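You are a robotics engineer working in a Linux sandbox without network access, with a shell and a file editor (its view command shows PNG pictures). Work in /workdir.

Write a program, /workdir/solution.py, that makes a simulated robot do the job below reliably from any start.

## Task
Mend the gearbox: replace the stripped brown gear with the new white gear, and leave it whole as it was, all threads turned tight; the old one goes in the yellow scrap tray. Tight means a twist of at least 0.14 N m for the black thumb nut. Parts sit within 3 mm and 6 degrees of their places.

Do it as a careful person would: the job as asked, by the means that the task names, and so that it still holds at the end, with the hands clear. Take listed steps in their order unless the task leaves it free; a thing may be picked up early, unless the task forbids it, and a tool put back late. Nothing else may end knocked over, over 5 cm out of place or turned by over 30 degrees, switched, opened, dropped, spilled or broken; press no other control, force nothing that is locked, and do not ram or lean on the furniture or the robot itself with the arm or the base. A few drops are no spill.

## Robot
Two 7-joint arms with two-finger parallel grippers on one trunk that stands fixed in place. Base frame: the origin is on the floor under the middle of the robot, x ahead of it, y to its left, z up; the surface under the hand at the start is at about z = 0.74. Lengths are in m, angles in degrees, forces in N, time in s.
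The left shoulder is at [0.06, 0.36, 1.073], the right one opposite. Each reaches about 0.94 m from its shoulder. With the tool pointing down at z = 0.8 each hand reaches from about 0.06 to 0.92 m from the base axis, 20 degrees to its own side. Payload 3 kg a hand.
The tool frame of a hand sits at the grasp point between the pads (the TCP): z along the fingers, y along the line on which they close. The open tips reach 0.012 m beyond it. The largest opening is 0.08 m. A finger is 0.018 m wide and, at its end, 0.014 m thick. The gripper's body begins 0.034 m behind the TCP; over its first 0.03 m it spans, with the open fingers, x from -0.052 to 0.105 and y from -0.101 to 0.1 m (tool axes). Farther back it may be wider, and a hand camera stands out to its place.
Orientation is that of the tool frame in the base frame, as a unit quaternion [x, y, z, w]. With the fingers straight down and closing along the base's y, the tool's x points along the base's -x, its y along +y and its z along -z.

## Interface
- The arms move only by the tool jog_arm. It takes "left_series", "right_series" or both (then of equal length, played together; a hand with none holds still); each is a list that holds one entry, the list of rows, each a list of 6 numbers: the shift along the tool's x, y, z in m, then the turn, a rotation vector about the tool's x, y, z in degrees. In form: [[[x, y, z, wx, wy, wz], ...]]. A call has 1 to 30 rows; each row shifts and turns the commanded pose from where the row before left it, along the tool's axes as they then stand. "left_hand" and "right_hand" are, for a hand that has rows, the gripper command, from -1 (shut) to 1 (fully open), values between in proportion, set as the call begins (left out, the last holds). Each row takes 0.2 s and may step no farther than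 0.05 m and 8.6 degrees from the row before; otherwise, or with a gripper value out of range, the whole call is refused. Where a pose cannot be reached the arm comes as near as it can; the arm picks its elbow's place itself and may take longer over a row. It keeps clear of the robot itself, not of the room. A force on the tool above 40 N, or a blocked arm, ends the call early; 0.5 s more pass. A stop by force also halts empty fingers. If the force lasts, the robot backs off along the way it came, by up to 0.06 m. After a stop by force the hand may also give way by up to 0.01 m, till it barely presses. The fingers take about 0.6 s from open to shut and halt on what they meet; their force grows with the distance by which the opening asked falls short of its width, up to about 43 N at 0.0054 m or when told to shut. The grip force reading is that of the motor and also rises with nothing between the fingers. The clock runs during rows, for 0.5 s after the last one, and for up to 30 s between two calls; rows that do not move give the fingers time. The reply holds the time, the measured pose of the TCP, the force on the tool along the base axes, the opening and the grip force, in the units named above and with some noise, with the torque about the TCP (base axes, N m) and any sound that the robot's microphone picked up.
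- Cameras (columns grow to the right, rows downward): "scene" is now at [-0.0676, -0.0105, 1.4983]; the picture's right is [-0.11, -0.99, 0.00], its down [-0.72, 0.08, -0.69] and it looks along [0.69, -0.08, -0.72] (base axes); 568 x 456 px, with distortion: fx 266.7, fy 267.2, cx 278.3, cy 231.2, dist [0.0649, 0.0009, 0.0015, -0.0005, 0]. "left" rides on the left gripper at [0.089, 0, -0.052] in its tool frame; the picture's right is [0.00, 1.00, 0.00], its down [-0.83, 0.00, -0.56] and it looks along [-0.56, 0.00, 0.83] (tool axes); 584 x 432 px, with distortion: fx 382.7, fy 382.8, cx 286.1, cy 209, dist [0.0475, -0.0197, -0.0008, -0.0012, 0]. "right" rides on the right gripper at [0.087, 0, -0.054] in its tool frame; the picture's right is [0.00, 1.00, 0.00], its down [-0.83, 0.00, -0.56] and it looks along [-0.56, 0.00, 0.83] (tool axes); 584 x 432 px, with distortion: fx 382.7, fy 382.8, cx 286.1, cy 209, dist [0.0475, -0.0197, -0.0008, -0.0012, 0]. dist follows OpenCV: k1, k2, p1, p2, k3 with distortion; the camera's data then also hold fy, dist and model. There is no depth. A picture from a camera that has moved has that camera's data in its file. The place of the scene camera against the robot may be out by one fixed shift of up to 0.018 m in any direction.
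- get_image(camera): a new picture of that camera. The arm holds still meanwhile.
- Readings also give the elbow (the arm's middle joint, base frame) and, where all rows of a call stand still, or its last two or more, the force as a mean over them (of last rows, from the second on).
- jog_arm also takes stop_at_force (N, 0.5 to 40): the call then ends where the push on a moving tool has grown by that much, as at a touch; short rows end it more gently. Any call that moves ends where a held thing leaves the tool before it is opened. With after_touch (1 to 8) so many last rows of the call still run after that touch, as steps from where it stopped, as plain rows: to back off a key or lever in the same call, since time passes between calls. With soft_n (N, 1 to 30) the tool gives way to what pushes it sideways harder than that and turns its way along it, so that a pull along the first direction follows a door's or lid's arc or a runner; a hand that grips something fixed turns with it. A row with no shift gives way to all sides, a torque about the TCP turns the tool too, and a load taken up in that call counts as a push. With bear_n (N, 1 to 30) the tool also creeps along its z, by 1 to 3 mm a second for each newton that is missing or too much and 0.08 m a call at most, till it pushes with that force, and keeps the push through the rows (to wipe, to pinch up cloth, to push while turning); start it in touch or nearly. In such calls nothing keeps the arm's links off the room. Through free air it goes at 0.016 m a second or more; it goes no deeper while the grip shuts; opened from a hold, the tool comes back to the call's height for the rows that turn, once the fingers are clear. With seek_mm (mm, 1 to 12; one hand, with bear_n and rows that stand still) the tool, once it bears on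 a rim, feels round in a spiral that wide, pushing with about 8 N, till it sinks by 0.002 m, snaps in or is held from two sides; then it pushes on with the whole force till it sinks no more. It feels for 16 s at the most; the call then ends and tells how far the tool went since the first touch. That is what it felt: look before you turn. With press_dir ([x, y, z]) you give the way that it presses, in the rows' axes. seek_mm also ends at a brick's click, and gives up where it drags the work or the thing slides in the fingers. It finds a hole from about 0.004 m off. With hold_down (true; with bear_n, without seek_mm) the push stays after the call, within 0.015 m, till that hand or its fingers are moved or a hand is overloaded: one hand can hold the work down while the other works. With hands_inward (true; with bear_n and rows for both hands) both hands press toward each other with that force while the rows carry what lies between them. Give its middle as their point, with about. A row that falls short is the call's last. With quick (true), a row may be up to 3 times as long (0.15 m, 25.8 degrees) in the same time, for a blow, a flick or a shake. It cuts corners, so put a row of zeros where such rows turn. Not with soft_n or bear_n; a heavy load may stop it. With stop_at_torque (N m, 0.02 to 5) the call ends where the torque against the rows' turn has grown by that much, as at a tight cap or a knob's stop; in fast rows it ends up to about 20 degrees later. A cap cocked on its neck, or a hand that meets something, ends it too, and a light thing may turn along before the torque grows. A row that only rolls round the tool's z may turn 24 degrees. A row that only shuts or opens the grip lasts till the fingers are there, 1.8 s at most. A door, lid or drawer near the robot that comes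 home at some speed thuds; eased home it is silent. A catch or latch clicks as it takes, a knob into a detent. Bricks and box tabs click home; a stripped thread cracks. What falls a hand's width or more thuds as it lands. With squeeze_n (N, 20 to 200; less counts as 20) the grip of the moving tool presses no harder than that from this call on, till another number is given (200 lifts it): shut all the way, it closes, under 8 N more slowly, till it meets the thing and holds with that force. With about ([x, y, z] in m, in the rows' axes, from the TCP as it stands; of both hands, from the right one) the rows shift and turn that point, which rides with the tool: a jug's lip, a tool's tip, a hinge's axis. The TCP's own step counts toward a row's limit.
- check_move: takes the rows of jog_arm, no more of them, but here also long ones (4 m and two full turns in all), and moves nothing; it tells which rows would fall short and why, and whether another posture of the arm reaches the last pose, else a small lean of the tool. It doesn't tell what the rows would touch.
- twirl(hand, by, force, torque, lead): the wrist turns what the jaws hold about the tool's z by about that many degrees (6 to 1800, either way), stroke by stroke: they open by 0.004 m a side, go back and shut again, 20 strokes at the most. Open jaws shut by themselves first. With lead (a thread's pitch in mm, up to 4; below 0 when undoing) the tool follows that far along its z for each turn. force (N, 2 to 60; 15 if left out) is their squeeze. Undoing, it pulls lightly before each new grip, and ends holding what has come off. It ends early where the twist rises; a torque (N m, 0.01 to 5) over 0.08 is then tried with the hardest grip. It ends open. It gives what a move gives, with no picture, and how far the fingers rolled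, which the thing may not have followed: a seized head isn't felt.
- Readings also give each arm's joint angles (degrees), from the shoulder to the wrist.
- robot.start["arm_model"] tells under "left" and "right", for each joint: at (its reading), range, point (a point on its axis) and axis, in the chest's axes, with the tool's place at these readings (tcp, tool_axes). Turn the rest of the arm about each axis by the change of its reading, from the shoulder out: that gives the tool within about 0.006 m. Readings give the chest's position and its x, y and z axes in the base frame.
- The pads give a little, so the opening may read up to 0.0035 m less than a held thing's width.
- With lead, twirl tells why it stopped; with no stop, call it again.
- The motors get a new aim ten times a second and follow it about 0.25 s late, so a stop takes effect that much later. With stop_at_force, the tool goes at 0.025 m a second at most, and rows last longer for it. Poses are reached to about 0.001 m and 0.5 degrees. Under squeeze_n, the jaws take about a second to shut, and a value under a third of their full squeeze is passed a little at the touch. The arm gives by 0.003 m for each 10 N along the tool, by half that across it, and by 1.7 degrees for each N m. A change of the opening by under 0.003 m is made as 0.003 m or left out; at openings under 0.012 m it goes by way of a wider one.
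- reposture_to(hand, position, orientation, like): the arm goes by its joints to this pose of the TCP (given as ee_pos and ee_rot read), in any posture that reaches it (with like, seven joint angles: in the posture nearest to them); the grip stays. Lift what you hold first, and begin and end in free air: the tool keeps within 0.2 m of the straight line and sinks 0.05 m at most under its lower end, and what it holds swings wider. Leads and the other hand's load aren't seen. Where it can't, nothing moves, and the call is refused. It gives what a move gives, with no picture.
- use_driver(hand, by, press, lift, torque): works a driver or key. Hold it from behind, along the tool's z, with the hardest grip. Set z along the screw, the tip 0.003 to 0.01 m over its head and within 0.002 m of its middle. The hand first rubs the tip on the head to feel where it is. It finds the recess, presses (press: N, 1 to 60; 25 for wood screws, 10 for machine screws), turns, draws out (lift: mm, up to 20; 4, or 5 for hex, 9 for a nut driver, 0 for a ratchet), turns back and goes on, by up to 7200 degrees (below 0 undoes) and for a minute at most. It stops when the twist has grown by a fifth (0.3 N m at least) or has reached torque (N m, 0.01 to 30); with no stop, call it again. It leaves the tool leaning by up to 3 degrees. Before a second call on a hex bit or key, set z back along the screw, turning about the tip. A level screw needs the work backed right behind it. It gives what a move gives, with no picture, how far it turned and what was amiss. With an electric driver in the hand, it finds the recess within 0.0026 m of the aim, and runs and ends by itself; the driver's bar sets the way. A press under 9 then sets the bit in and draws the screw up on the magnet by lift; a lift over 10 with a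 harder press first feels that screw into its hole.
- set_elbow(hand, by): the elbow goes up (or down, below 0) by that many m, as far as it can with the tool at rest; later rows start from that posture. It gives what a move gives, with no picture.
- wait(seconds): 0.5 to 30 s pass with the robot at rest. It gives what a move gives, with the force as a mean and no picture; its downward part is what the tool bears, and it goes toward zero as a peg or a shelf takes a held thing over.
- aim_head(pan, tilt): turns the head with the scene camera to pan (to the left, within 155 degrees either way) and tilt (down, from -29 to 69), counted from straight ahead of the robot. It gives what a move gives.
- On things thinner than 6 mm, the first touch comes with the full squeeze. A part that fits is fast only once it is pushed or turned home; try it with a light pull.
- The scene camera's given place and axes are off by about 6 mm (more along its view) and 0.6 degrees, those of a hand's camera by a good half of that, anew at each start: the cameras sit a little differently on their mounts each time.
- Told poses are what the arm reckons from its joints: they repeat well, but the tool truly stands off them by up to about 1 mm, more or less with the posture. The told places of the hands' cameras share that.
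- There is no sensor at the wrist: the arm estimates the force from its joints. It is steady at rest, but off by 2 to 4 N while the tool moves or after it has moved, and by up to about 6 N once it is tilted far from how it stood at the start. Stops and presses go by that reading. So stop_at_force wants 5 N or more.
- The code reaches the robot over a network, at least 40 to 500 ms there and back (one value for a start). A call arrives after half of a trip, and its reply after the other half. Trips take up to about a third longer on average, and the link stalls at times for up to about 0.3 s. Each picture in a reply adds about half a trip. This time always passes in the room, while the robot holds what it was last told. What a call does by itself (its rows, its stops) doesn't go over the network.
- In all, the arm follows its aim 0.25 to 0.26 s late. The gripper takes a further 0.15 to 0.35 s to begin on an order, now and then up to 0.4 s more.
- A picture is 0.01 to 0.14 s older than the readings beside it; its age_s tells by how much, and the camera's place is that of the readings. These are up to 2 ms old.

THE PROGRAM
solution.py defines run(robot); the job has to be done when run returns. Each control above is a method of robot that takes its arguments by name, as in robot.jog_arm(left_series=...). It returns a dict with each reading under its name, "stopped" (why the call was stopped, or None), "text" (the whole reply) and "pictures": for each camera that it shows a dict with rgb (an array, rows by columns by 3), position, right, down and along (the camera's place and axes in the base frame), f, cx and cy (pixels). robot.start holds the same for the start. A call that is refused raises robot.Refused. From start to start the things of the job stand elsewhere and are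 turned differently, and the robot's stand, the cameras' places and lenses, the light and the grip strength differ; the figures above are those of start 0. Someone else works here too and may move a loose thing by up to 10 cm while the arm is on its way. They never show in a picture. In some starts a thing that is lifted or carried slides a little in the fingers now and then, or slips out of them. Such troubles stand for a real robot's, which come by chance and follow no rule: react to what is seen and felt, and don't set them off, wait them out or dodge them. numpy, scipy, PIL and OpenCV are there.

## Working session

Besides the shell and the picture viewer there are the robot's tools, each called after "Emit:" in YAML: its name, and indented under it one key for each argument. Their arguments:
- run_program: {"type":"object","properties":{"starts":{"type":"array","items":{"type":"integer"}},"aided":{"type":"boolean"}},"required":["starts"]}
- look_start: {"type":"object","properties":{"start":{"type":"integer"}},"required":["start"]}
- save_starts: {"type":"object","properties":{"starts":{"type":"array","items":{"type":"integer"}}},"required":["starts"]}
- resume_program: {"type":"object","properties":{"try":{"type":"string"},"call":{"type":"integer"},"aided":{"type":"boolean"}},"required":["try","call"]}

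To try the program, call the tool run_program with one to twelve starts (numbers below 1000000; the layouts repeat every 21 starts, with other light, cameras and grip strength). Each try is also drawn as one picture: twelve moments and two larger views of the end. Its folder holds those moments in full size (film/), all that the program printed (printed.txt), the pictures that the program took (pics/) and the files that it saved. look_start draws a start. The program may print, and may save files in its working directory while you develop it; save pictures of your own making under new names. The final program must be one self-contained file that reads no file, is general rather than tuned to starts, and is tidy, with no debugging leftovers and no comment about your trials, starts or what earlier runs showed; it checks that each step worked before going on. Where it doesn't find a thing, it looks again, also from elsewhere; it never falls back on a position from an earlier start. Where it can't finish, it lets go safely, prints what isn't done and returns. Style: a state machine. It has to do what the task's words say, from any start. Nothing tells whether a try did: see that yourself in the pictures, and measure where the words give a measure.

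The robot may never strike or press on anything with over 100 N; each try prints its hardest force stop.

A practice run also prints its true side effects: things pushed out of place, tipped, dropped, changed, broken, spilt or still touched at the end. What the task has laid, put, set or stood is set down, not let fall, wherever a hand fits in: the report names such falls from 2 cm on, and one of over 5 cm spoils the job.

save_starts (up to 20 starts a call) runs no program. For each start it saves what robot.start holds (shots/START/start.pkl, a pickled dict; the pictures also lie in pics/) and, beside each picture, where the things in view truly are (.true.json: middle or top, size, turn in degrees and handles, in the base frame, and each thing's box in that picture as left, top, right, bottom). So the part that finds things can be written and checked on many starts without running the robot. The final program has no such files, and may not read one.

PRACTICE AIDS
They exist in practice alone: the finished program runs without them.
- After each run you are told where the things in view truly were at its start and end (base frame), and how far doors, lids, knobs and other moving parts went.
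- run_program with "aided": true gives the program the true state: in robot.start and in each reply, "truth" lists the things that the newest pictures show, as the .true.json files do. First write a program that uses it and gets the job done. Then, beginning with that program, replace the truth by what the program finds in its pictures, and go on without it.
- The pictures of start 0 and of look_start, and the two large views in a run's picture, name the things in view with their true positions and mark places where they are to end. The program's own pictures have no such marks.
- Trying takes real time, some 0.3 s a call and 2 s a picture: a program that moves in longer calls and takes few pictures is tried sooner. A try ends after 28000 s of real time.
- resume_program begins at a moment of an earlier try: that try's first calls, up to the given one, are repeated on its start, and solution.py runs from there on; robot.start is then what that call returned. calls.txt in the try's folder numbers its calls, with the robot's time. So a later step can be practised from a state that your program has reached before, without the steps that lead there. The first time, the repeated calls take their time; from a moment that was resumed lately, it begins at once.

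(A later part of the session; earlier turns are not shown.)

```bash
cd /workdir && mkdir -p tmp && cat > /tmp/mont.py <<'E'
import cv2,sys,numpy as np
def mont(files,cols,out,scale=1.0):
    ims=[cv2.imread(f) for f in files]
    h=max(i.shape[0] for i in ims); w=max(i.shape[1] for i in ims)
    rows=(len(ims)+cols-1)//cols
    M=np.zeros((rows*h,cols*w,3),np.uint8)
    for k,i in enumerate(ims):
        M[(k//cols)*h:(k//cols)*h+i.shape[0],(k%cols)*w:(k%cols)*w+i.shape[1]]=i
    if scale!=1: M=cv2.resize(M,None,fx=scale,fy=scale,interpolation=cv2.INTER_AREA if scale<1 else cv2.INTER_CUBIC)
    cv2.imwrite(out,M)
if __name__=='__main__':
    mont(sys.argv[4:],int(sys.argv[2]),sys.argv[1],float(sys.argv[3]))
E
cp /tmp/mont.py tmp/mont.py
python3 tmp/mont.py tmp/a.png 3 1 shots/{1,3,4}/pics/000_{scene,left,right}.png
```

```text
(no output)
```

View /workdir/tmp/a.png

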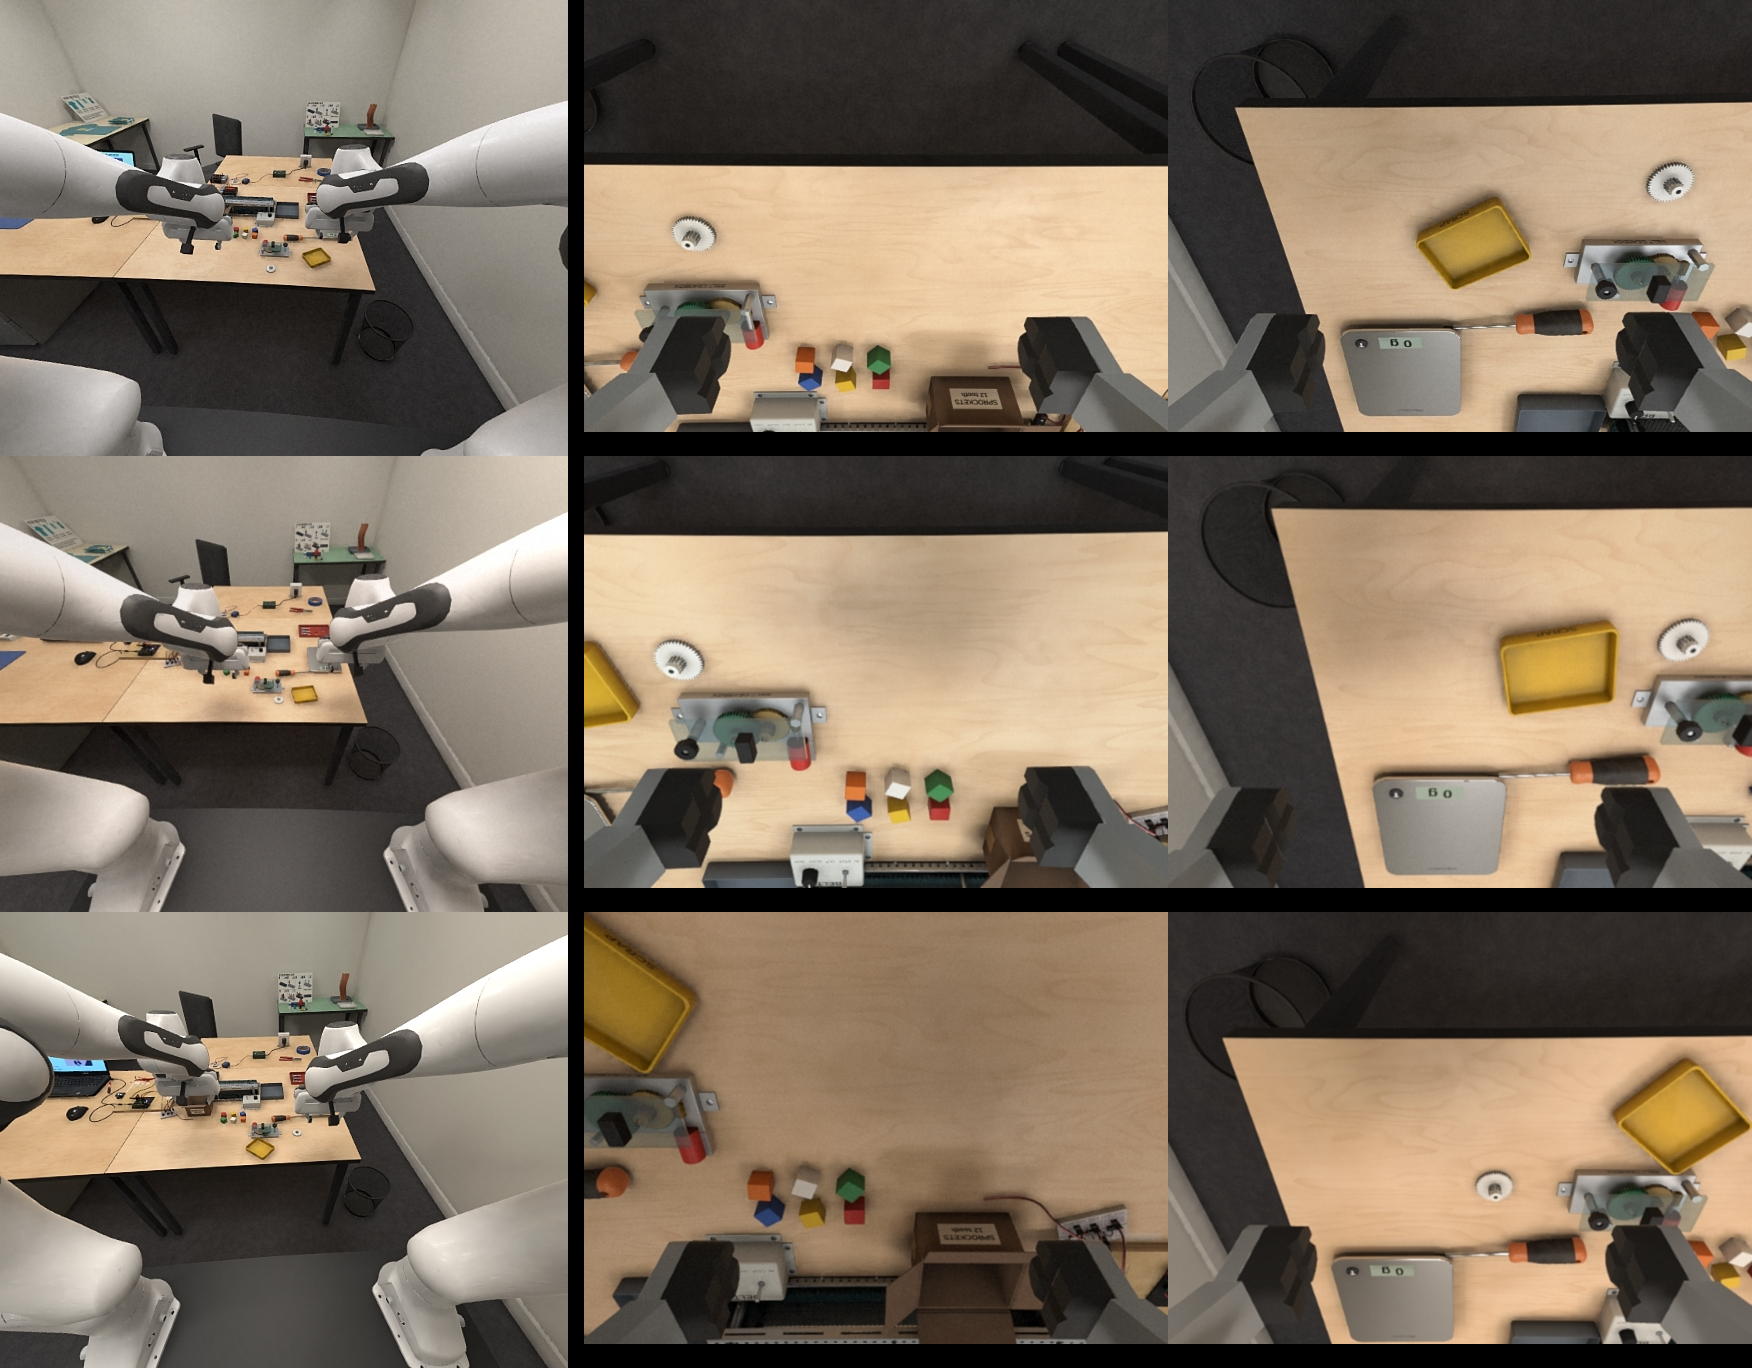

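```bash
cd /workdir && mkdir -p dev && cat > dev/base.py <<'E'
import numpy as np, cv2, pickle, time
from scipy.spatial.transform import Rotation as Rot

def down(yaw=0.0, lean=0.0):
    """Tool pointing down, turned by yaw about base z; lean tips it about its own y."""
    R0 = np.array([[-1.,0,0],[0,1,0],[0,0,-1]])
    return Rot.from_euler('z', yaw, degrees=True).as_matrix() @ R0 @ Rot.from_euler('y', lean, degrees=True).as_matrix()

class Arm:
    def __init__(s, robot, side, last):
        s.robot, s.side = robot, side
        s.note(last)
        s.cp, s.cR = s.p.copy(), s.R.copy()
    def note(s, r):
        s.r = r
        s.p = np.array(r[s.side+'_ee_pos']); s.R = Rot.from_quat(r[s.side+'_ee_rot']).as_matrix()
        s.f = np.array(r[s.side+'_wrist_force']); s.w = r[s.side+'_width']
        return r
    def rows(s, p, R, step=0.04, turn=8.0, p0=None, R0=None):
        p0 = s.cp if p0 is None else p0; R0 = s.cR if R0 is None else R0
        rv = Rot.from_matrix(R0.T @ R).as_rotvec()
        d = np.asarray(p) - p0
        n = max(1, int(np.ceil(max(np.linalg.norm(d)/step, np.degrees(np.linalg.norm(rv))/turn))))
        out = []; Rk = R0
        for k in range(n):
            out.append([float(v) for v in np.r_[Rk.T @ d / n, np.degrees(rv)/n]])
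            Rk = Rk @ Rot.from_rotvec(rv/n).as_matrix()
        return out
    def jog(s, rows, grip=None, **kw):
        a = {s.side+'_series': [rows]}
        if grip is not None: a[s.side+'_hand'] = float(grip)
        return s.note(s.robot.jog_arm(**a, **kw))
    def go(s, p, R=None, grip=None, step=0.04, turn=8.0, **kw):
        R = s.cR if R is None else R
        rows = s.rows(p, R, step, turn)
        for i in range(0, len(rows), 30):
            r = s.jog(rows[i:i+30], grip, **kw)
            if r['stopped']: break
        if r['stopped']: s.cp, s.cR = s.p.copy(), s.R.copy()
        else: s.cp, s.cR = np.array(p, float), R.copy()
        return r
    def err(s):
        return np.round((s.p-s.cp)*1000,2), np.round(np.degrees(Rot.from_matrix(s.R @ s.cR.T).as_rotvec()),2)

def truth(r):
    t = r.get('truth')
    if isinstance(t, dict): t = t.get('things', t)
    return {x['name']: x for x in t}
E
cat > dev/ex1.py <<'E'
def run(robot):
    print(type(robot.start['truth']), str(robot.start['truth'])[:300])
    T = truth(robot.start)
    c = np.array(T['large green gear']['centre'])
    A = Arm(robot,'left',robot.start)
    B = Arm(robot,'right',robot.start)
    B.go([0.45,-0.35,1.05])
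    for yaw,lean,dist in [(0,0,0.09),(0,-30,0.08),(-45,0,0.08),(-90,0,0.08),(-135,0,0.08),(0,25,0.09),(45,0,0.08),(90,0,0.08)]:
        R = down(yaw,lean)
        p = c + np.array([0,0,0.01]) - R[:,2]*dist
        r = A.go(p,R)
        print(yaw,lean,r['stopped'],A.err(), list(r['pictures']), r['left_joint angles'])
        r = robot.get_image(camera='left')
        print(r['text'])
E
cat dev/base.py dev/ex1.py > solution.py
```

```text
(no output)
```

Emit:
run_program:
  starts: [0]
  aided: true

```text
start 0: the program ran to its end; ended at 26 s after 17 calls; force stops 0; side effects: none; picture: runs/004_start0/film.png
truly, at the start (base frame, m): new white gear middle [0.629, 0.123, 0.751], turned -67.0 degrees; large green gear middle [0.735, 0.021, 0.766], turned -90.0 degrees; clear gearbox cover middle [0.735, 0.028, 0.788], turned -90.0 degrees; black thumb nut middle [0.735, -0.022, 0.79], turned -90.0 degrees; stripped brown gear middle [0.735, 0.052, 0.765], turned -90.0 degrees; scrap top [0.666, -0.131, 0.744], turned -66.0 degrees; yellow scrap tray middle [0.666, -0.131, 0.751], turned -66.0 degrees; cross screwdriver middle [0.845, -0.11, 0.755], turned -82.0 degrees; white block middle [0.838, 0.194, 0.752], turned -22.0 degrees; green block middle [0.843, 0.246, 0.752], turned -39.0 degrees; orange block middle [0.843, 0.142, 0.752], turned -5.0 degrees; parts scale tare button middle [0.874, -0.325, 0.759], slid to -0.0 (shut 0.0, open 0.002); front carton flap middle [0.878, 0.387, 0.825], turned to 25.0 degrees (shut 180.0, open 0.0)
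truly, at the end (base frame, m): new white gear middle [0.629, 0.123, 0.751], turned -67.0 degrees; large green gear middle [0.735, 0.021, 0.766], turned -90.0 degrees; clear gearbox cover middle [0.735, 0.028, 0.788], turned -90.0 degrees; black thumb nut middle [0.735, -0.022, 0.79], turned -90.0 degrees; stripped brown gear middle [0.735, 0.052, 0.765], turned -90.0 degrees; scrap top [0.666, -0.131, 0.744], turned -66.0 degrees; orange block middle [0.843, 0.142, 0.752], turned -5.0 degrees; white block middle [0.838, 0.194, 0.752], turned -22.0 degrees; blue block middle [0.885, 0.146, 0.752], turned -56.0 degrees; cross screwdriver middle [0.845, -0.11, 0.755], turned -82.0 degrees; yellow scrap tray middle [0.666, -0.131, 0.751], turned -66.0 degrees; green block middle [0.843, 0.246, 0.752], turned -39.0 degrees; red block middle [0.885, 0.25, 0.752], turned -90.0 degrees; right carton flap middle [0.952, 0.306, 0.827], turned to 38.0 degrees (shut 180.0, open 0.0); front carton flap middle [0.878, 0.387, 0.825], turned to 25.0 degrees (shut 180.0, open 0.0); catch tray middle [1.107, -0.021, 0.754], turned -90.0 degrees
truly, parts that move: parts scale tare button slides from 0 (shut) to 2 (open) mm: -0 at the start, -0 to -0 on the way, -0 at the end; front carton flap turns from 180 (shut) to 0 (open) degrees: 25 at the start, 25 to 25 on the way, 25 at the end; belt speed dial turns from -120 (shut) to 120 (open) degrees: 0 at the start, 0 to 0 on the way, 0 at the end; belt toggle switch turns from 0 (shut) to 25 (open) degrees: 0 at the start, 0 to 0 on the way, 0 at the end; right carton flap turns from 180 (shut) to 0 (open) degrees: 38 at the start, 38 to 38 on the way, 38 at the end
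<class 'list'> [{'name': 'new white gear', 'centre': [0.629, 0.123, 0.751], 'size': [0.043, 0.043, 0.022], 'yaw': -67.0, 'tilt': 0, 'foot_top_z': [0.74, 0.763]}, {'name': 'large green gear', 'centre': [0.735, 0.021, 0.766], 'size': [0.047, 0.047, 0.023], 'yaw': -90.0, 'tilt': 0, 'foot_top_z': [0.754, 0.777]}, {'na
0 0 None (array([0.1, 0.5, 0.7]), array([ 0.11,  0.11, -0.11])) [] [21.7, 51.5, 7.3, 70.5, -6.7, 58.5, 29.7]
taken
0 -30 None (array([-0.2 , -0.1 , -0.48]), array([ 0.03,  0.09, -0.11])) [] [41.2, 40.9, -15.2, 104.3, -28.1, 11.4, 58.1]
taken
-45 0 None (array([-0.3, -0.4, -0.1]), array([ 0.19,  0.17, -0.28])) [] [14.8, 53.8, 17.7, 70.1, -16.8, 58.7, -10.8]
taken
-90 0 None (array([0.4, 0.7, 0.1]), array([-0.08, -0.24, -0.08])) [] [10.2, 55.0, 24.6, 70.4, -23.4, 59.2, -52.7]
taken
-135 0 None (array([-0.1,  0. ,  0.2]), array([-0.02, -0.26, -0.33])) [] [6.2, 56.8, 31.2, 70.0, -29.9, 60.7, -95.2]
taken
0 25 None (array([-25.64,   0.8 ,  -0.87]), array([-18.36,  -7.65, -82.82])) [] [22.2, 75.4, 17.3, 27.5, -19.6, 89.5, -54.8]
taken
45 0 None (array([  7.7,  36.7, -11.3]), array([-18.1 ,  -7.63, -82.82])) [] [6.2, 53.3, 20.0, 75.2, 2.6, 53.4, -21.6]
taken
90 0 None (array([  7.6,  37.5, -11.5]), array([-18.32,  -7.47, -82.52])) [] [11.9, 52.1, 11.9, 74.8, 10.7, 54.3, 19.6]
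taken
```

```bash
cd /workdir && ls runs/004_start0 runs/004_start0/pics; cat runs/004_start0/calls.txt | cut -c1-300; python3 tmp/mont.py tmp/a.png 3 1 $(ls runs/004_start0/pics/*left.png | tail -8 | head -6)
```

```text
runs/004_start0:
calls.txt
film
film.png
pics
printed.txt
solution.py

runs/004_start0/pics:
000_left.json
000_left.png
000_right.json
000_right.png
000_scene.json
000_scene.png
003_left.json
003_left.png
006_left.json
006_left.png
008_left.json
008_left.png
011_left.json
011_left.png
013_left.json
013_left.png
016_left.json
016_left.png
018_left.json
018_left.png
021_left.json
021_left.png
1 1.8 s jog_arm
2 4.5 s jog_arm
3 4.9 s get_image
4 7.0 s jog_arm
5 7.5 s get_image
6 10.1 s jog_arm
7 10.5 s get_image
8 13.1 s jog_arm
9 13.6 s get_image
10 15.9 s jog_arm
11 16.4 s get_image
12 19.2 s jog_arm
13 19.6 s get_image
14 22.2 s jog_arm
15 22.6 s get_image
16 25.0 s jog_arm
17 25.5 s get_image
```

View /workdir/tmp/a.png

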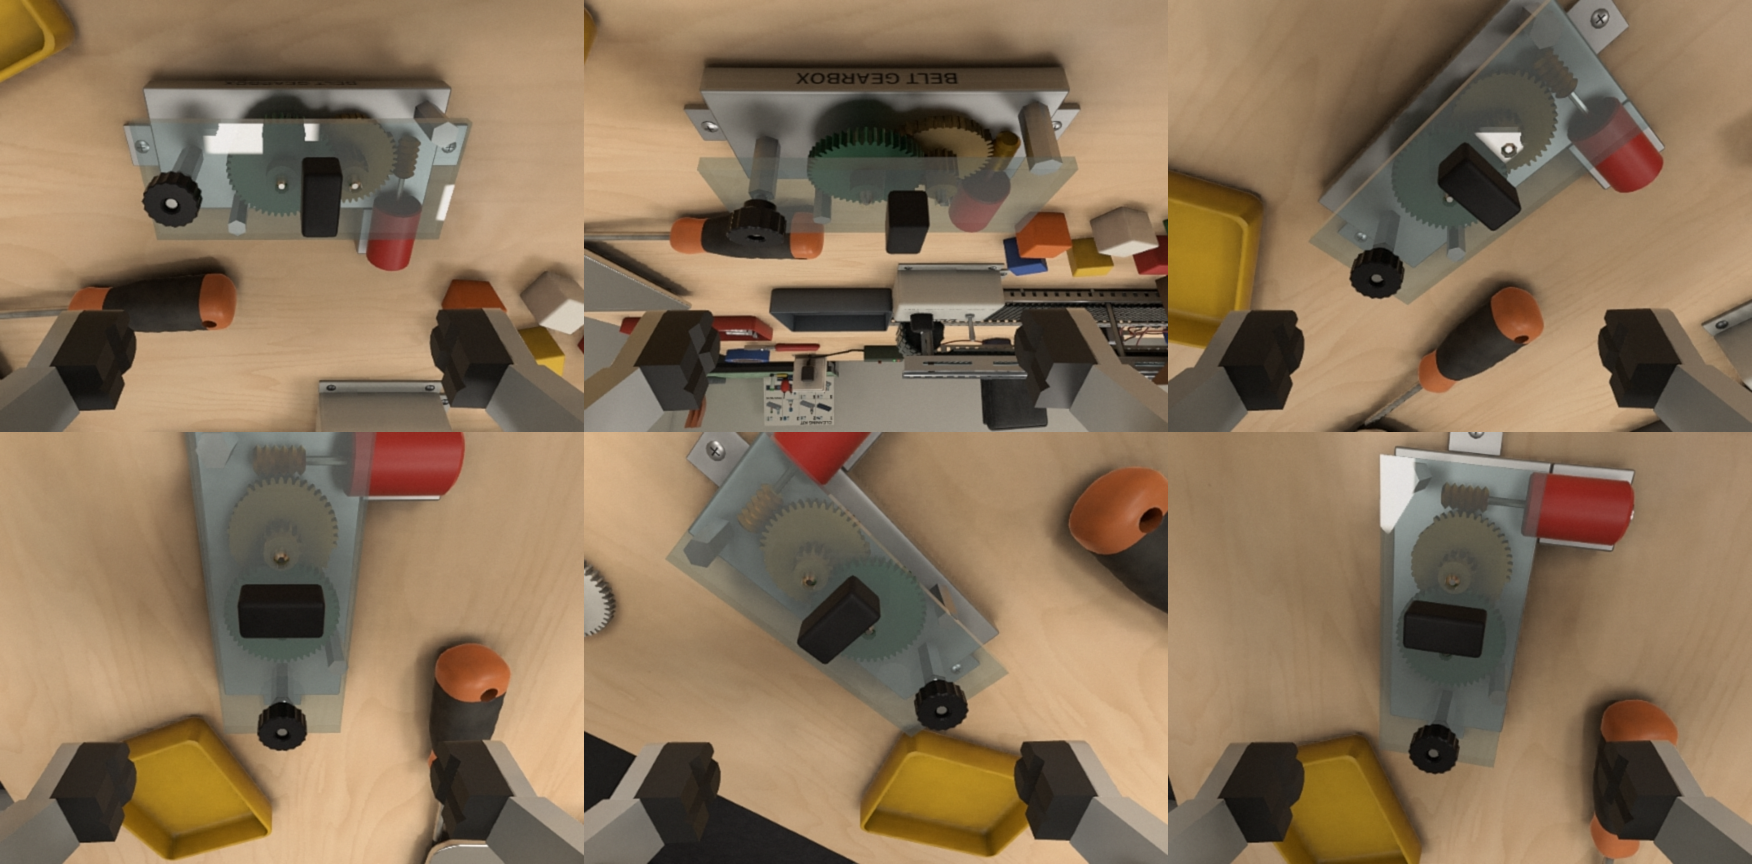

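```bash
cd /workdir && python3 -c "
import cv2,numpy as np
a=cv2.imread('runs/004_start0/pics/003_left.png')[60:290,110:490]
b=cv2.imread('runs/004_start0/pics/006_left.png')[50:280,100:510]
a=cv2.resize(a,None,fx=4,fy=4,interpolation=cv2.INTER_CUBIC);b=cv2.resize(b,None,fx=4,fy=4,interpolation=cv2.INTER_CUBIC)
g=lambda x:(255*(x/255.)**0.7).astype(np.uint8)
cv2.imwrite('tmp/a.png',g(a));cv2.imwrite('tmp/b.png',g(b))
"
```

```text
(no output)
```

View /workdir/tmp/a.png

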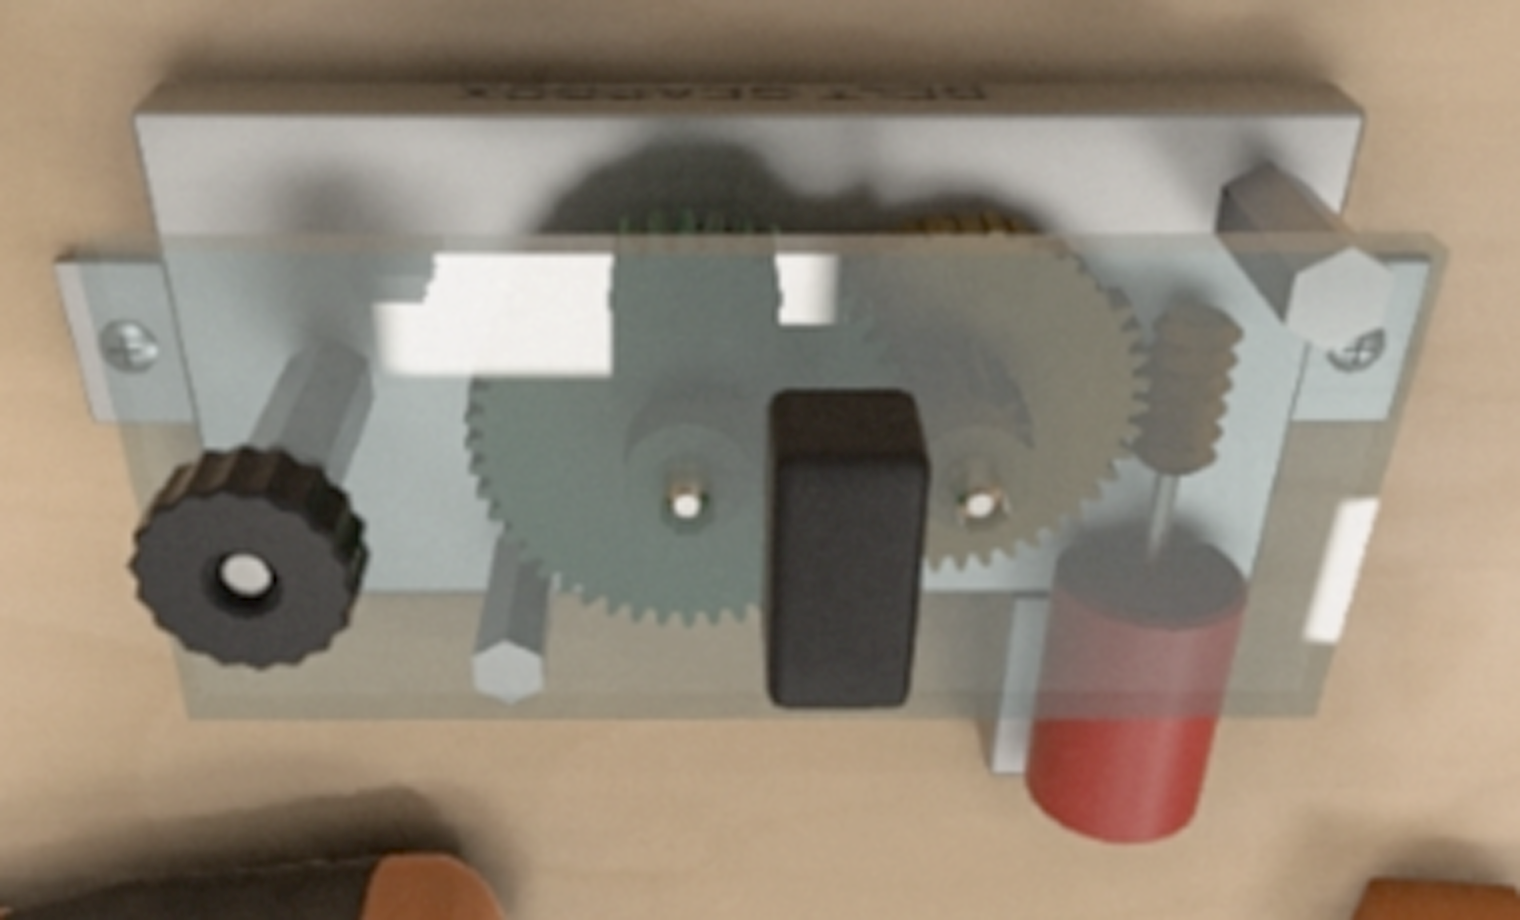

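View /workdir/tmp/b.png

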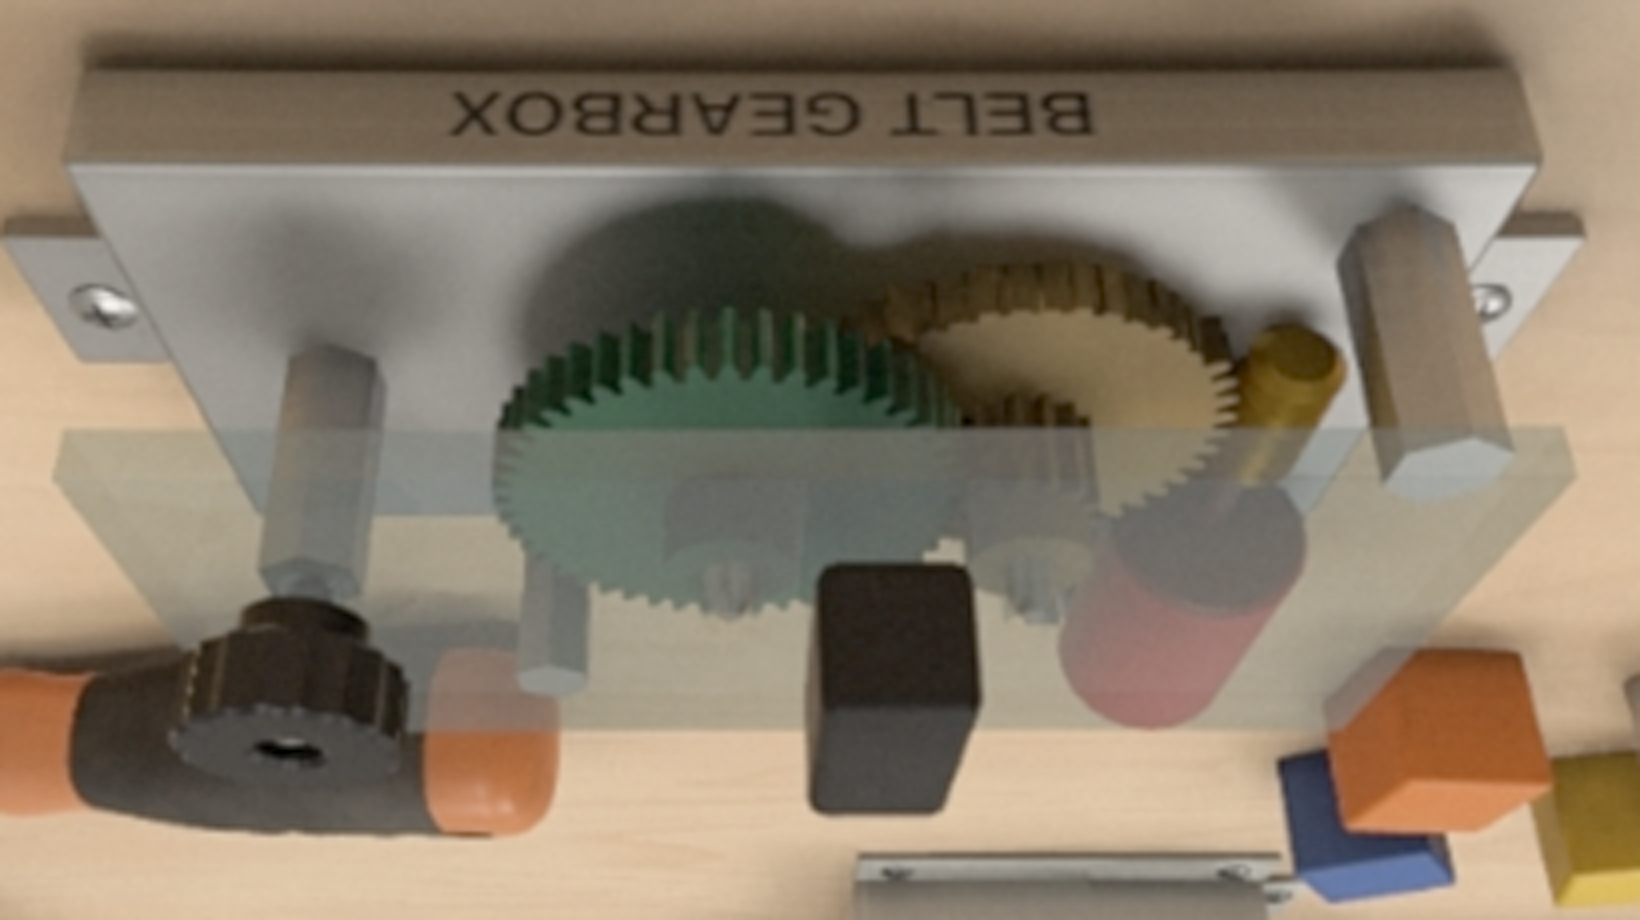

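View /workdir/runs/004_start0/film.png

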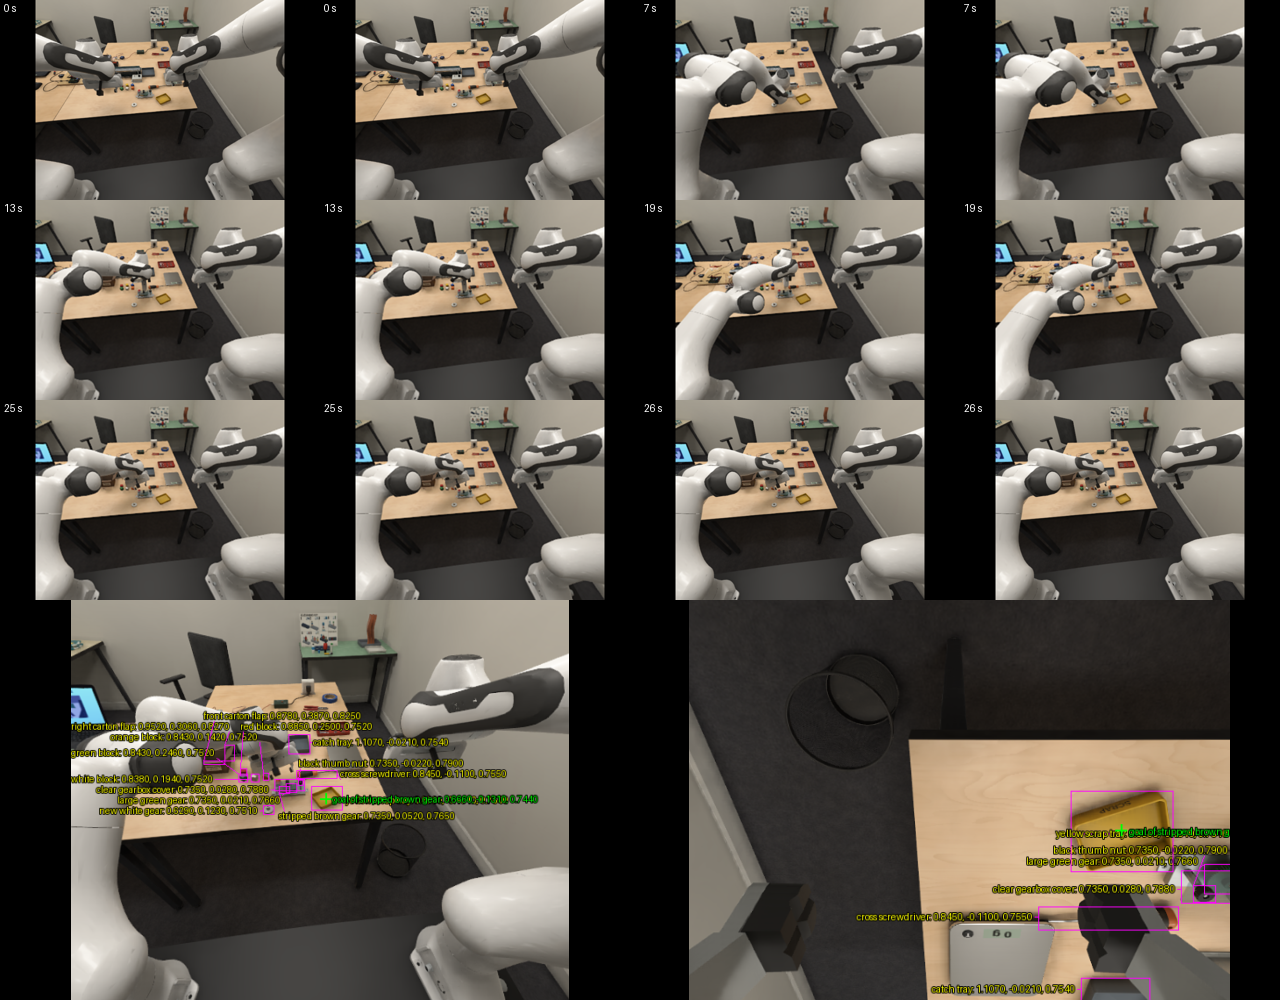

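```bash
cd /workdir && cat > dev/base.py <<'E'
import numpy as np, cv2, pickle, time
from scipy.spatial.transform import Rotation as Rot
np.set_printoptions(suppress=True, linewidth=200)
def down(yaw=0.0, lean=0.0):
    """Tool pointing down, turned by yaw about base z; lean tips the fingers away from the camera."""
    R0 = np.array([[-1.,0,0],[0,1,0],[0,0,-1]])
    return Rot.from_euler('z', yaw, degrees=True).as_matrix() @ R0 @ Rot.from_euler('y', -lean, degrees=True).as_matrix()
STILL=[0.0]*6
LOG=[]
def G(w): return float(np.clip(w/0.04-1,-1,1))
class Arm:
    def __init__(s, robot, side, last):
        s.robot, s.side = robot, side
        s.note(last)
    def note(s, r):
        s.r = r
        s.p = np.array(r[s.side+'_ee_pos']); s.R = Rot.from_quat(r[s.side+'_ee_rot']).as_matrix()
        s.f = np.array(r[s.side+'_wrist_force']); s.w = r[s.side+'_width']; s.tq=np.array(r[s.side+'_torque'])
        return r
    def rows(s, p, R, step=0.04, turn=8.0):
        p0, R0 = s.p, s.R
        rv = Rot.from_matrix(R0.T @ R).as_rotvec()
        d = np.asarray(p) - p0
        n = max(1, int(np.ceil(max(np.linalg.norm(d)/step, np.degrees(np.linalg.norm(rv))/turn))))
        out = []; Rk = R0
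        for k in range(n):
            out.append([float(v) for v in np.r_[Rk.T @ d / n, np.degrees(rv)/n]])
            Rk = Rk @ Rot.from_rotvec(rv/n).as_matrix()
        return out
    def jog(s, rows, grip=None, **kw):
        a = {s.side+'_series': [rows]}
        if grip is not None: a[s.side+'_hand'] = float(grip)
        return s.note(s.robot.jog_arm(**a, **kw))
    def go(s, p, R=None, grip=None, step=0.04, turn=8.0, still=1, **kw):
        R = s.R if R is None else R
        rows = s.rows(p, R, step, turn)+[STILL]*still
        for i in range(0, len(rows), 30):
            r = s.jog(rows[i:i+30], grip, **kw)
            if r['stopped']: break
        s.cp, s.cR = np.array(p, float), R.copy()
        return r
    def fine(s,p,R,n=3,tol=0.00015):
        s.go(p,R)
        for k in range(n):
            if np.linalg.norm(s.p-p)<tol: break
            s.go(p,R)
    def err(s):
        return np.round((s.p-s.cp)*1000,2), np.round(np.degrees(Rot.from_matrix(s.R @ s.cR.T).as_rotvec()),2)
    def say(s,tag):
        r=s.r
        extra=[l for l in r['text'].split('\n') if not l.startswith(('left_','right_','chest','head','time_s'))]
        print(f"{tag}: t={r['time_s']} p={s.p} rv={np.round(np.degrees(Rot.from_matrix(s.R@down().T).as_rotvec()),2)} f={s.f} tq={s.tq} w={s.w} gf={r[s.side+'_grip_force']} stop={r['stopped']} {extra}")
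    def pic(s,tag):
        r=s.robot.get_image(camera=s.side)
        P=r['pictures'][s.side]
        cv2.imwrite(f'v_{tag}.png',P['rgb'][...,::-1])
        pickle.dump(dict(P=P,p=s.p,R=s.R,w=s.w,side=s.side,truth=r.get('truth')),open(f'v_{tag}.pkl','wb'))
        return r
def truth(r):
    return {x['name']: x for x in r.get('truth')}
def tsay(r,*names):
    T=truth(r)
    for n in T:
        if any(k in n for k in names): print('   TRUTH',n,T[n].get('centre'),T[n].get('yaw'),T[n].get('tilt'),T[n].get('foot_top_z'))
E
cat > dev/ex2.py <<'E'
def run(robot):
    T = truth(robot.start)
    nut = np.array(T['black thumb nut']['centre'])
    A = Arm(robot,'left',robot.start)
    B = Arm(robot,'right',robot.start)
    B.go([0.45,-0.35,1.05])
    R=down(0)
    p=np.r_[nut[:2],0.83]
    A.go(p,R,grip=G(0.036),still=0); print(A.err())
    for k in range(3):
        A.jog([STILL]); print('still',A.err())
    for k in range(4):
        A.go(p,R); print('corr',A.err())
    A.pic('nut_above')
    p[2]=0.798
    A.go(p,R,step=0.01); print(A.err())
    for k in range(3):
        A.go(p,R); print('corr',A.err())
    A.say('at nut'); A.pic('nut_at')
    A.jog([STILL]*5,grip=-1,squeeze_n=20); A.say('shut'); A.pic('nut_shut')
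    for k in range(6):
        r=A.note(robot.twirl(hand='left',by=-720,lead=-0.8,force=30)); A.say('twirl')
        r=A.pic(f'nut_tw{k}'); tsay(r,'nut')
        if k==0: print(A.r['text'])
        if A.w<0.0225: break
E
cat dev/base.py dev/ex2.py > solution.py
```

```text
(no output)
```

Emit:
run_program:
  starts: [0]
  aided: true

```text
start 0: the program ran to its end; ended at 204 s after 23 calls; force stops 0; side effects: gb nut is still touched; picture: runs/005_start0/film.png
truly, at the start (base frame, m): new white gear middle [0.629, 0.123, 0.751], turned -67.0 degrees; large green gear middle [0.735, 0.021, 0.766], turned -90.0 degrees; clear gearbox cover middle [0.735, 0.028, 0.788], turned -90.0 degrees; black thumb nut middle [0.735, -0.022, 0.79], turned -90.0 degrees; stripped brown gear middle [0.735, 0.052, 0.765], turned -90.0 degrees; scrap top [0.666, -0.131, 0.744], turned -66.0 degrees; yellow scrap tray middle [0.666, -0.131, 0.751], turned -66.0 degrees; cross screwdriver middle [0.845, -0.11, 0.755], turned -82.0 degrees; white block middle [0.838, 0.194, 0.752], turned -22.0 degrees; green block middle [0.843, 0.246, 0.752], turned -39.0 degrees; orange block middle [0.843, 0.142, 0.752], turned -5.0 degrees; parts scale tare button middle [0.874, -0.325, 0.759], slid to -0.0 (shut 0.0, open 0.002); front carton flap middle [0.878, 0.387, 0.825], turned to 25.0 degrees (shut 180.0, open 0.0)
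truly, at the end (base frame, m): new white gear middle [0.629, 0.123, 0.751], turned -67.0 degrees; large green gear middle [0.735, 0.021, 0.766], turned -90.0 degrees; clear gearbox cover middle [0.735, 0.028, 0.788], turned -90.0 degrees; black thumb nut middle [0.735, -0.022, 0.801], turned -89.0 degrees; stripped brown gear middle [0.735, 0.052, 0.765], turned -90.0 degrees; scrap top [0.666, -0.131, 0.744], turned -66.0 degrees; yellow scrap tray middle [0.666, -0.131, 0.751], turned -66.0 degrees; cross screwdriver middle [0.845, -0.11, 0.755], turned -82.0 degrees; orange block middle [0.843, 0.142, 0.752], turned -5.0 degrees; blue block middle [0.885, 0.146, 0.752], turned -56.0 degrees; white block middle [0.838, 0.194, 0.752], turned -22.0 degrees; yellow block middle [0.89, 0.198, 0.752], turned -73.0 degrees; green block middle [0.843, 0.246, 0.752], turned -39.0 degrees; red block middle [0.885, 0.25, 0.752], turned -90.0 degrees; parts scale tare button middle [0.874, -0.325, 0.759], slid to -0.0 (shut 0.0, open 0.002); parts scale middle [0.96, -0.27, 0.749], turned -90.0 degrees
truly, parts that move: parts scale tare button slides from 0 (shut) to 2 (open) mm: -0 at the start, -0 to -0 on the way, -0 at the end; front carton flap turns from 180 (shut) to 0 (open) degrees: 25 at the start, 25 to 25 on the way, 25 at the end; belt speed dial turns from -120 (shut) to 120 (open) degrees: 0 at the start, 0 to 0 on the way, 0 at the end; belt toggle switch turns from 0 (shut) to 25 (open) degrees: 0 at the start, 0 to 0 on the way, 0 at the end
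, 0.34, 0.11]))
corr (array([-0.1,  1.1, -0.3]), array([-0.34, -0.23,  0.11]))
corr (array([-0.2, -0.6,  0.6]), array([ 0.  ,  0.23, -0.23]))
corr (array([-0.2,  0.4,  0.2]), array([ 0.  ,  0.23, -0.23]))
(array([ 0.4, -0.1,  0.1]), array([-0.11, -0.34,  0.23]))
corr (array([0.6, 0. , 0.4]), array([ 0.  ,  0.11, -0.34]))
corr (array([ 0. ,  0.1, -0.4]), array([0.  , 0.11, 0.23]))
corr (array([-0.1,  0. , -0.3]), array([-0.11, -0.34,  0.23]))
at nut: t=20.4 p=[ 0.7349 -0.022   0.7977] rv=[-0.11 -0.34  0.23] f=[ 0.7 -0.1  0.1] tq=[0.21 0.08 0.03] w=0.0356 gf=0.1 stop=None ["left joints allow a turn about the tool's z of: [250.0, -100.0]"]
shut: t=24.1 p=[ 0.7349 -0.0225  0.7977] rv=[-0.11 -0.34  0.23] f=[-0.4  0.2  1.3] tq=[0.16 0.04 0.06] w=0.0202 gf=21.2 stop=None ["left joints allow a turn about the tool's z of: [250.0, -100.0]"]
twirl: t=84.0 p=[ 0.7348 -0.0227  0.7992] rv=[ 0.57 -0.46  0.46] f=[ 0.2 -0.5  0.4] tq=[ 0.27 -0.01  0.02] w=0.0324 gf=0.1 stop=None ['fingers rolled: -720.0', 'strokes: 5']
   TRUTH black thumb nut [0.735, -0.022, 0.792] -90.0 0 [0.785, 0.799]
time_s: 84.0
left_ee_pos: [0.7348, -0.0227, 0.7992]
left_ee_rot: [-0.004, 1.0, 0.005, 0.004]
left_wrist_force: [0.2, -0.5, 0.4]
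left_mean force: [0.12, -0.49, 0.59]
left_torque: [0.27, -0.01, 0.02]
left_width: 0.0324
left_grip_force: 0.1
left_joint angles: [28.4, 63.2, 2.3, 59.2, -3.3, 57.6, 31.6]
left_elbow: [0.3392, 0.2061, 1.1418]
right_ee_pos: [0.45, -0.3497, 1.0501]
right_ee_rot: [0.0, 1.0, 0.0, 0.0]
right_wrist_force: [-0.3, -0.7, 0.2]
right_mean force: [-0.31, -0.69, 0.21]
right_torque: [0.26, -0.13, -0.05]
right_width: 0.0799
right_grip_force: 0.2
right_joint angles: [5.2, -26.4, -3.6, 148.7, -1.9, 57.7, 3.0]
right_elbow: [-0.006, -0.3709, 1.3932]
chest position: [0.0001, 0.0, 1.073]
chest axes: [[1.0, 0.0, 0.0], [0.0, 1.0, 0.0], [0.0, 0.0, 1.0]]
head pan, tilt: [-6.3, 46.1]
fingers rolled: -720.0
strokes: 5
twirl: t=144.9 p=[ 0.7346 -0.0226  0.801 ] rv=[ 1.6  -0.46  0.8 ] f=[0.1 1.2 0.3] tq=[-0.1  -0.03  0.03] w=0.0324 gf=0.0 stop=None ['fingers rolled: -720.0', 'strokes: 5']
   TRUTH black thumb nut [0.735, -0.022, 0.794] -89.0 0 [0.787, 0.801]
twirl: t=203.6 p=[ 0.7353 -0.0228  0.8087] rv=[ 1.95 -0.8   1.26] f=[0.  0.2 0.8] tq=[ 0.02  0.   -0.21] w=0.0202 gf=27.6 stop=it has come off its thread and is still held ['fingers rolled: -720.0', 'strokes: 5', 'stopped: it has come off its thread and is still held']
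   TRUTH black thumb nut [0.735, -0.022, 0.801] -89.0 0 [0.793, 0.808]
```

```bash
cd /workdir; head -14 runs/005_start0/printed.txt; ls runs/005_start0; cat runs/005_start0/calls.txt | tail -14;  python3 tmp/mont.py tmp/a.png 3 1 runs/005_start0/v_nut_{above,at,shut,tw0,tw1,tw2}.png
```

```text
(array([ 0.6, -0.4,  0.7]), array([ 0.23, -0.11,  0.23]))
still (array([ 0.9, -0.4, -0.2]), array([ 0.11, -0.23,  0.11]))
still (array([ 0.8, -0.4, -0.2]), array([ 0.11, -0.23,  0.11]))
still (array([ 0.8, -0.4, -0.2]), array([ 0.11, -0.23,  0.11]))
corr (array([-0.2, -0.2, -0.1]), array([0.23, 0.34, 0.11]))
corr (array([-0.1,  1.1, -0.3]), array([-0.34, -0.23,  0.11]))
corr (array([-0.2, -0.6,  0.6]), array([ 0.  ,  0.23, -0.23]))
corr (array([-0.2,  0.4,  0.2]), array([ 0.  ,  0.23, -0.23]))
(array([ 0.4, -0.1,  0.1]), array([-0.11, -0.34,  0.23]))
corr (array([0.6, 0. , 0.4]), array([ 0.  ,  0.11, -0.34]))
corr (array([ 0. ,  0.1, -0.4]), array([0.  , 0.11, 0.23]))
corr (array([-0.1,  0. , -0.3]), array([-0.11, -0.34,  0.23]))
at nut: t=20.4 p=[ 0.7349 -0.022   0.7977] rv=[-0.11 -0.34  0.23] f=[ 0.7 -0.1  0.1] tq=[0.21 0.08 0.03] w=0.0356 gf=0.1 stop=None ["left joints allow a turn about the tool's z of: [250.0, -100.0]"]
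shut: t=24.1 p=[ 0.7349 -0.0225  0.7977] rv=[-0.11 -0.34  0.23] f=[-0.4  0.2  1.3] tq=[0.16 0.04 0.06] w=0.0202 gf=21.2 stop=None ["left joints allow a turn about the tool's z of: [250.0, -100.0]"]
calls.txt
film
film.png
pics
printed.txt
solution.py
v_nut_above.pkl
v_nut_above.png
v_nut_at.pkl
v_nut_at.png
v_nut_shut.pkl
v_nut_shut.png
v_nut_tw0.pkl
v_nut_tw0.png
v_nut_tw1.pkl
v_nut_tw1.png
v_nut_tw2.pkl
v_nut_tw2.png
10 14.2 s get_image
11 16.4 s jog_arm
12 17.7 s jog_arm
13 19.1 s jog_arm
14 20.4 s jog_arm
15 20.9 s get_image
16 24.1 s jog_arm
17 24.5 s get_image
18 84.0 s twirl
19 84.5 s get_image
20 144.9 s twirl
21 145.3 s get_image
22 203.6 s twirl
23 204.0 s get_image
```

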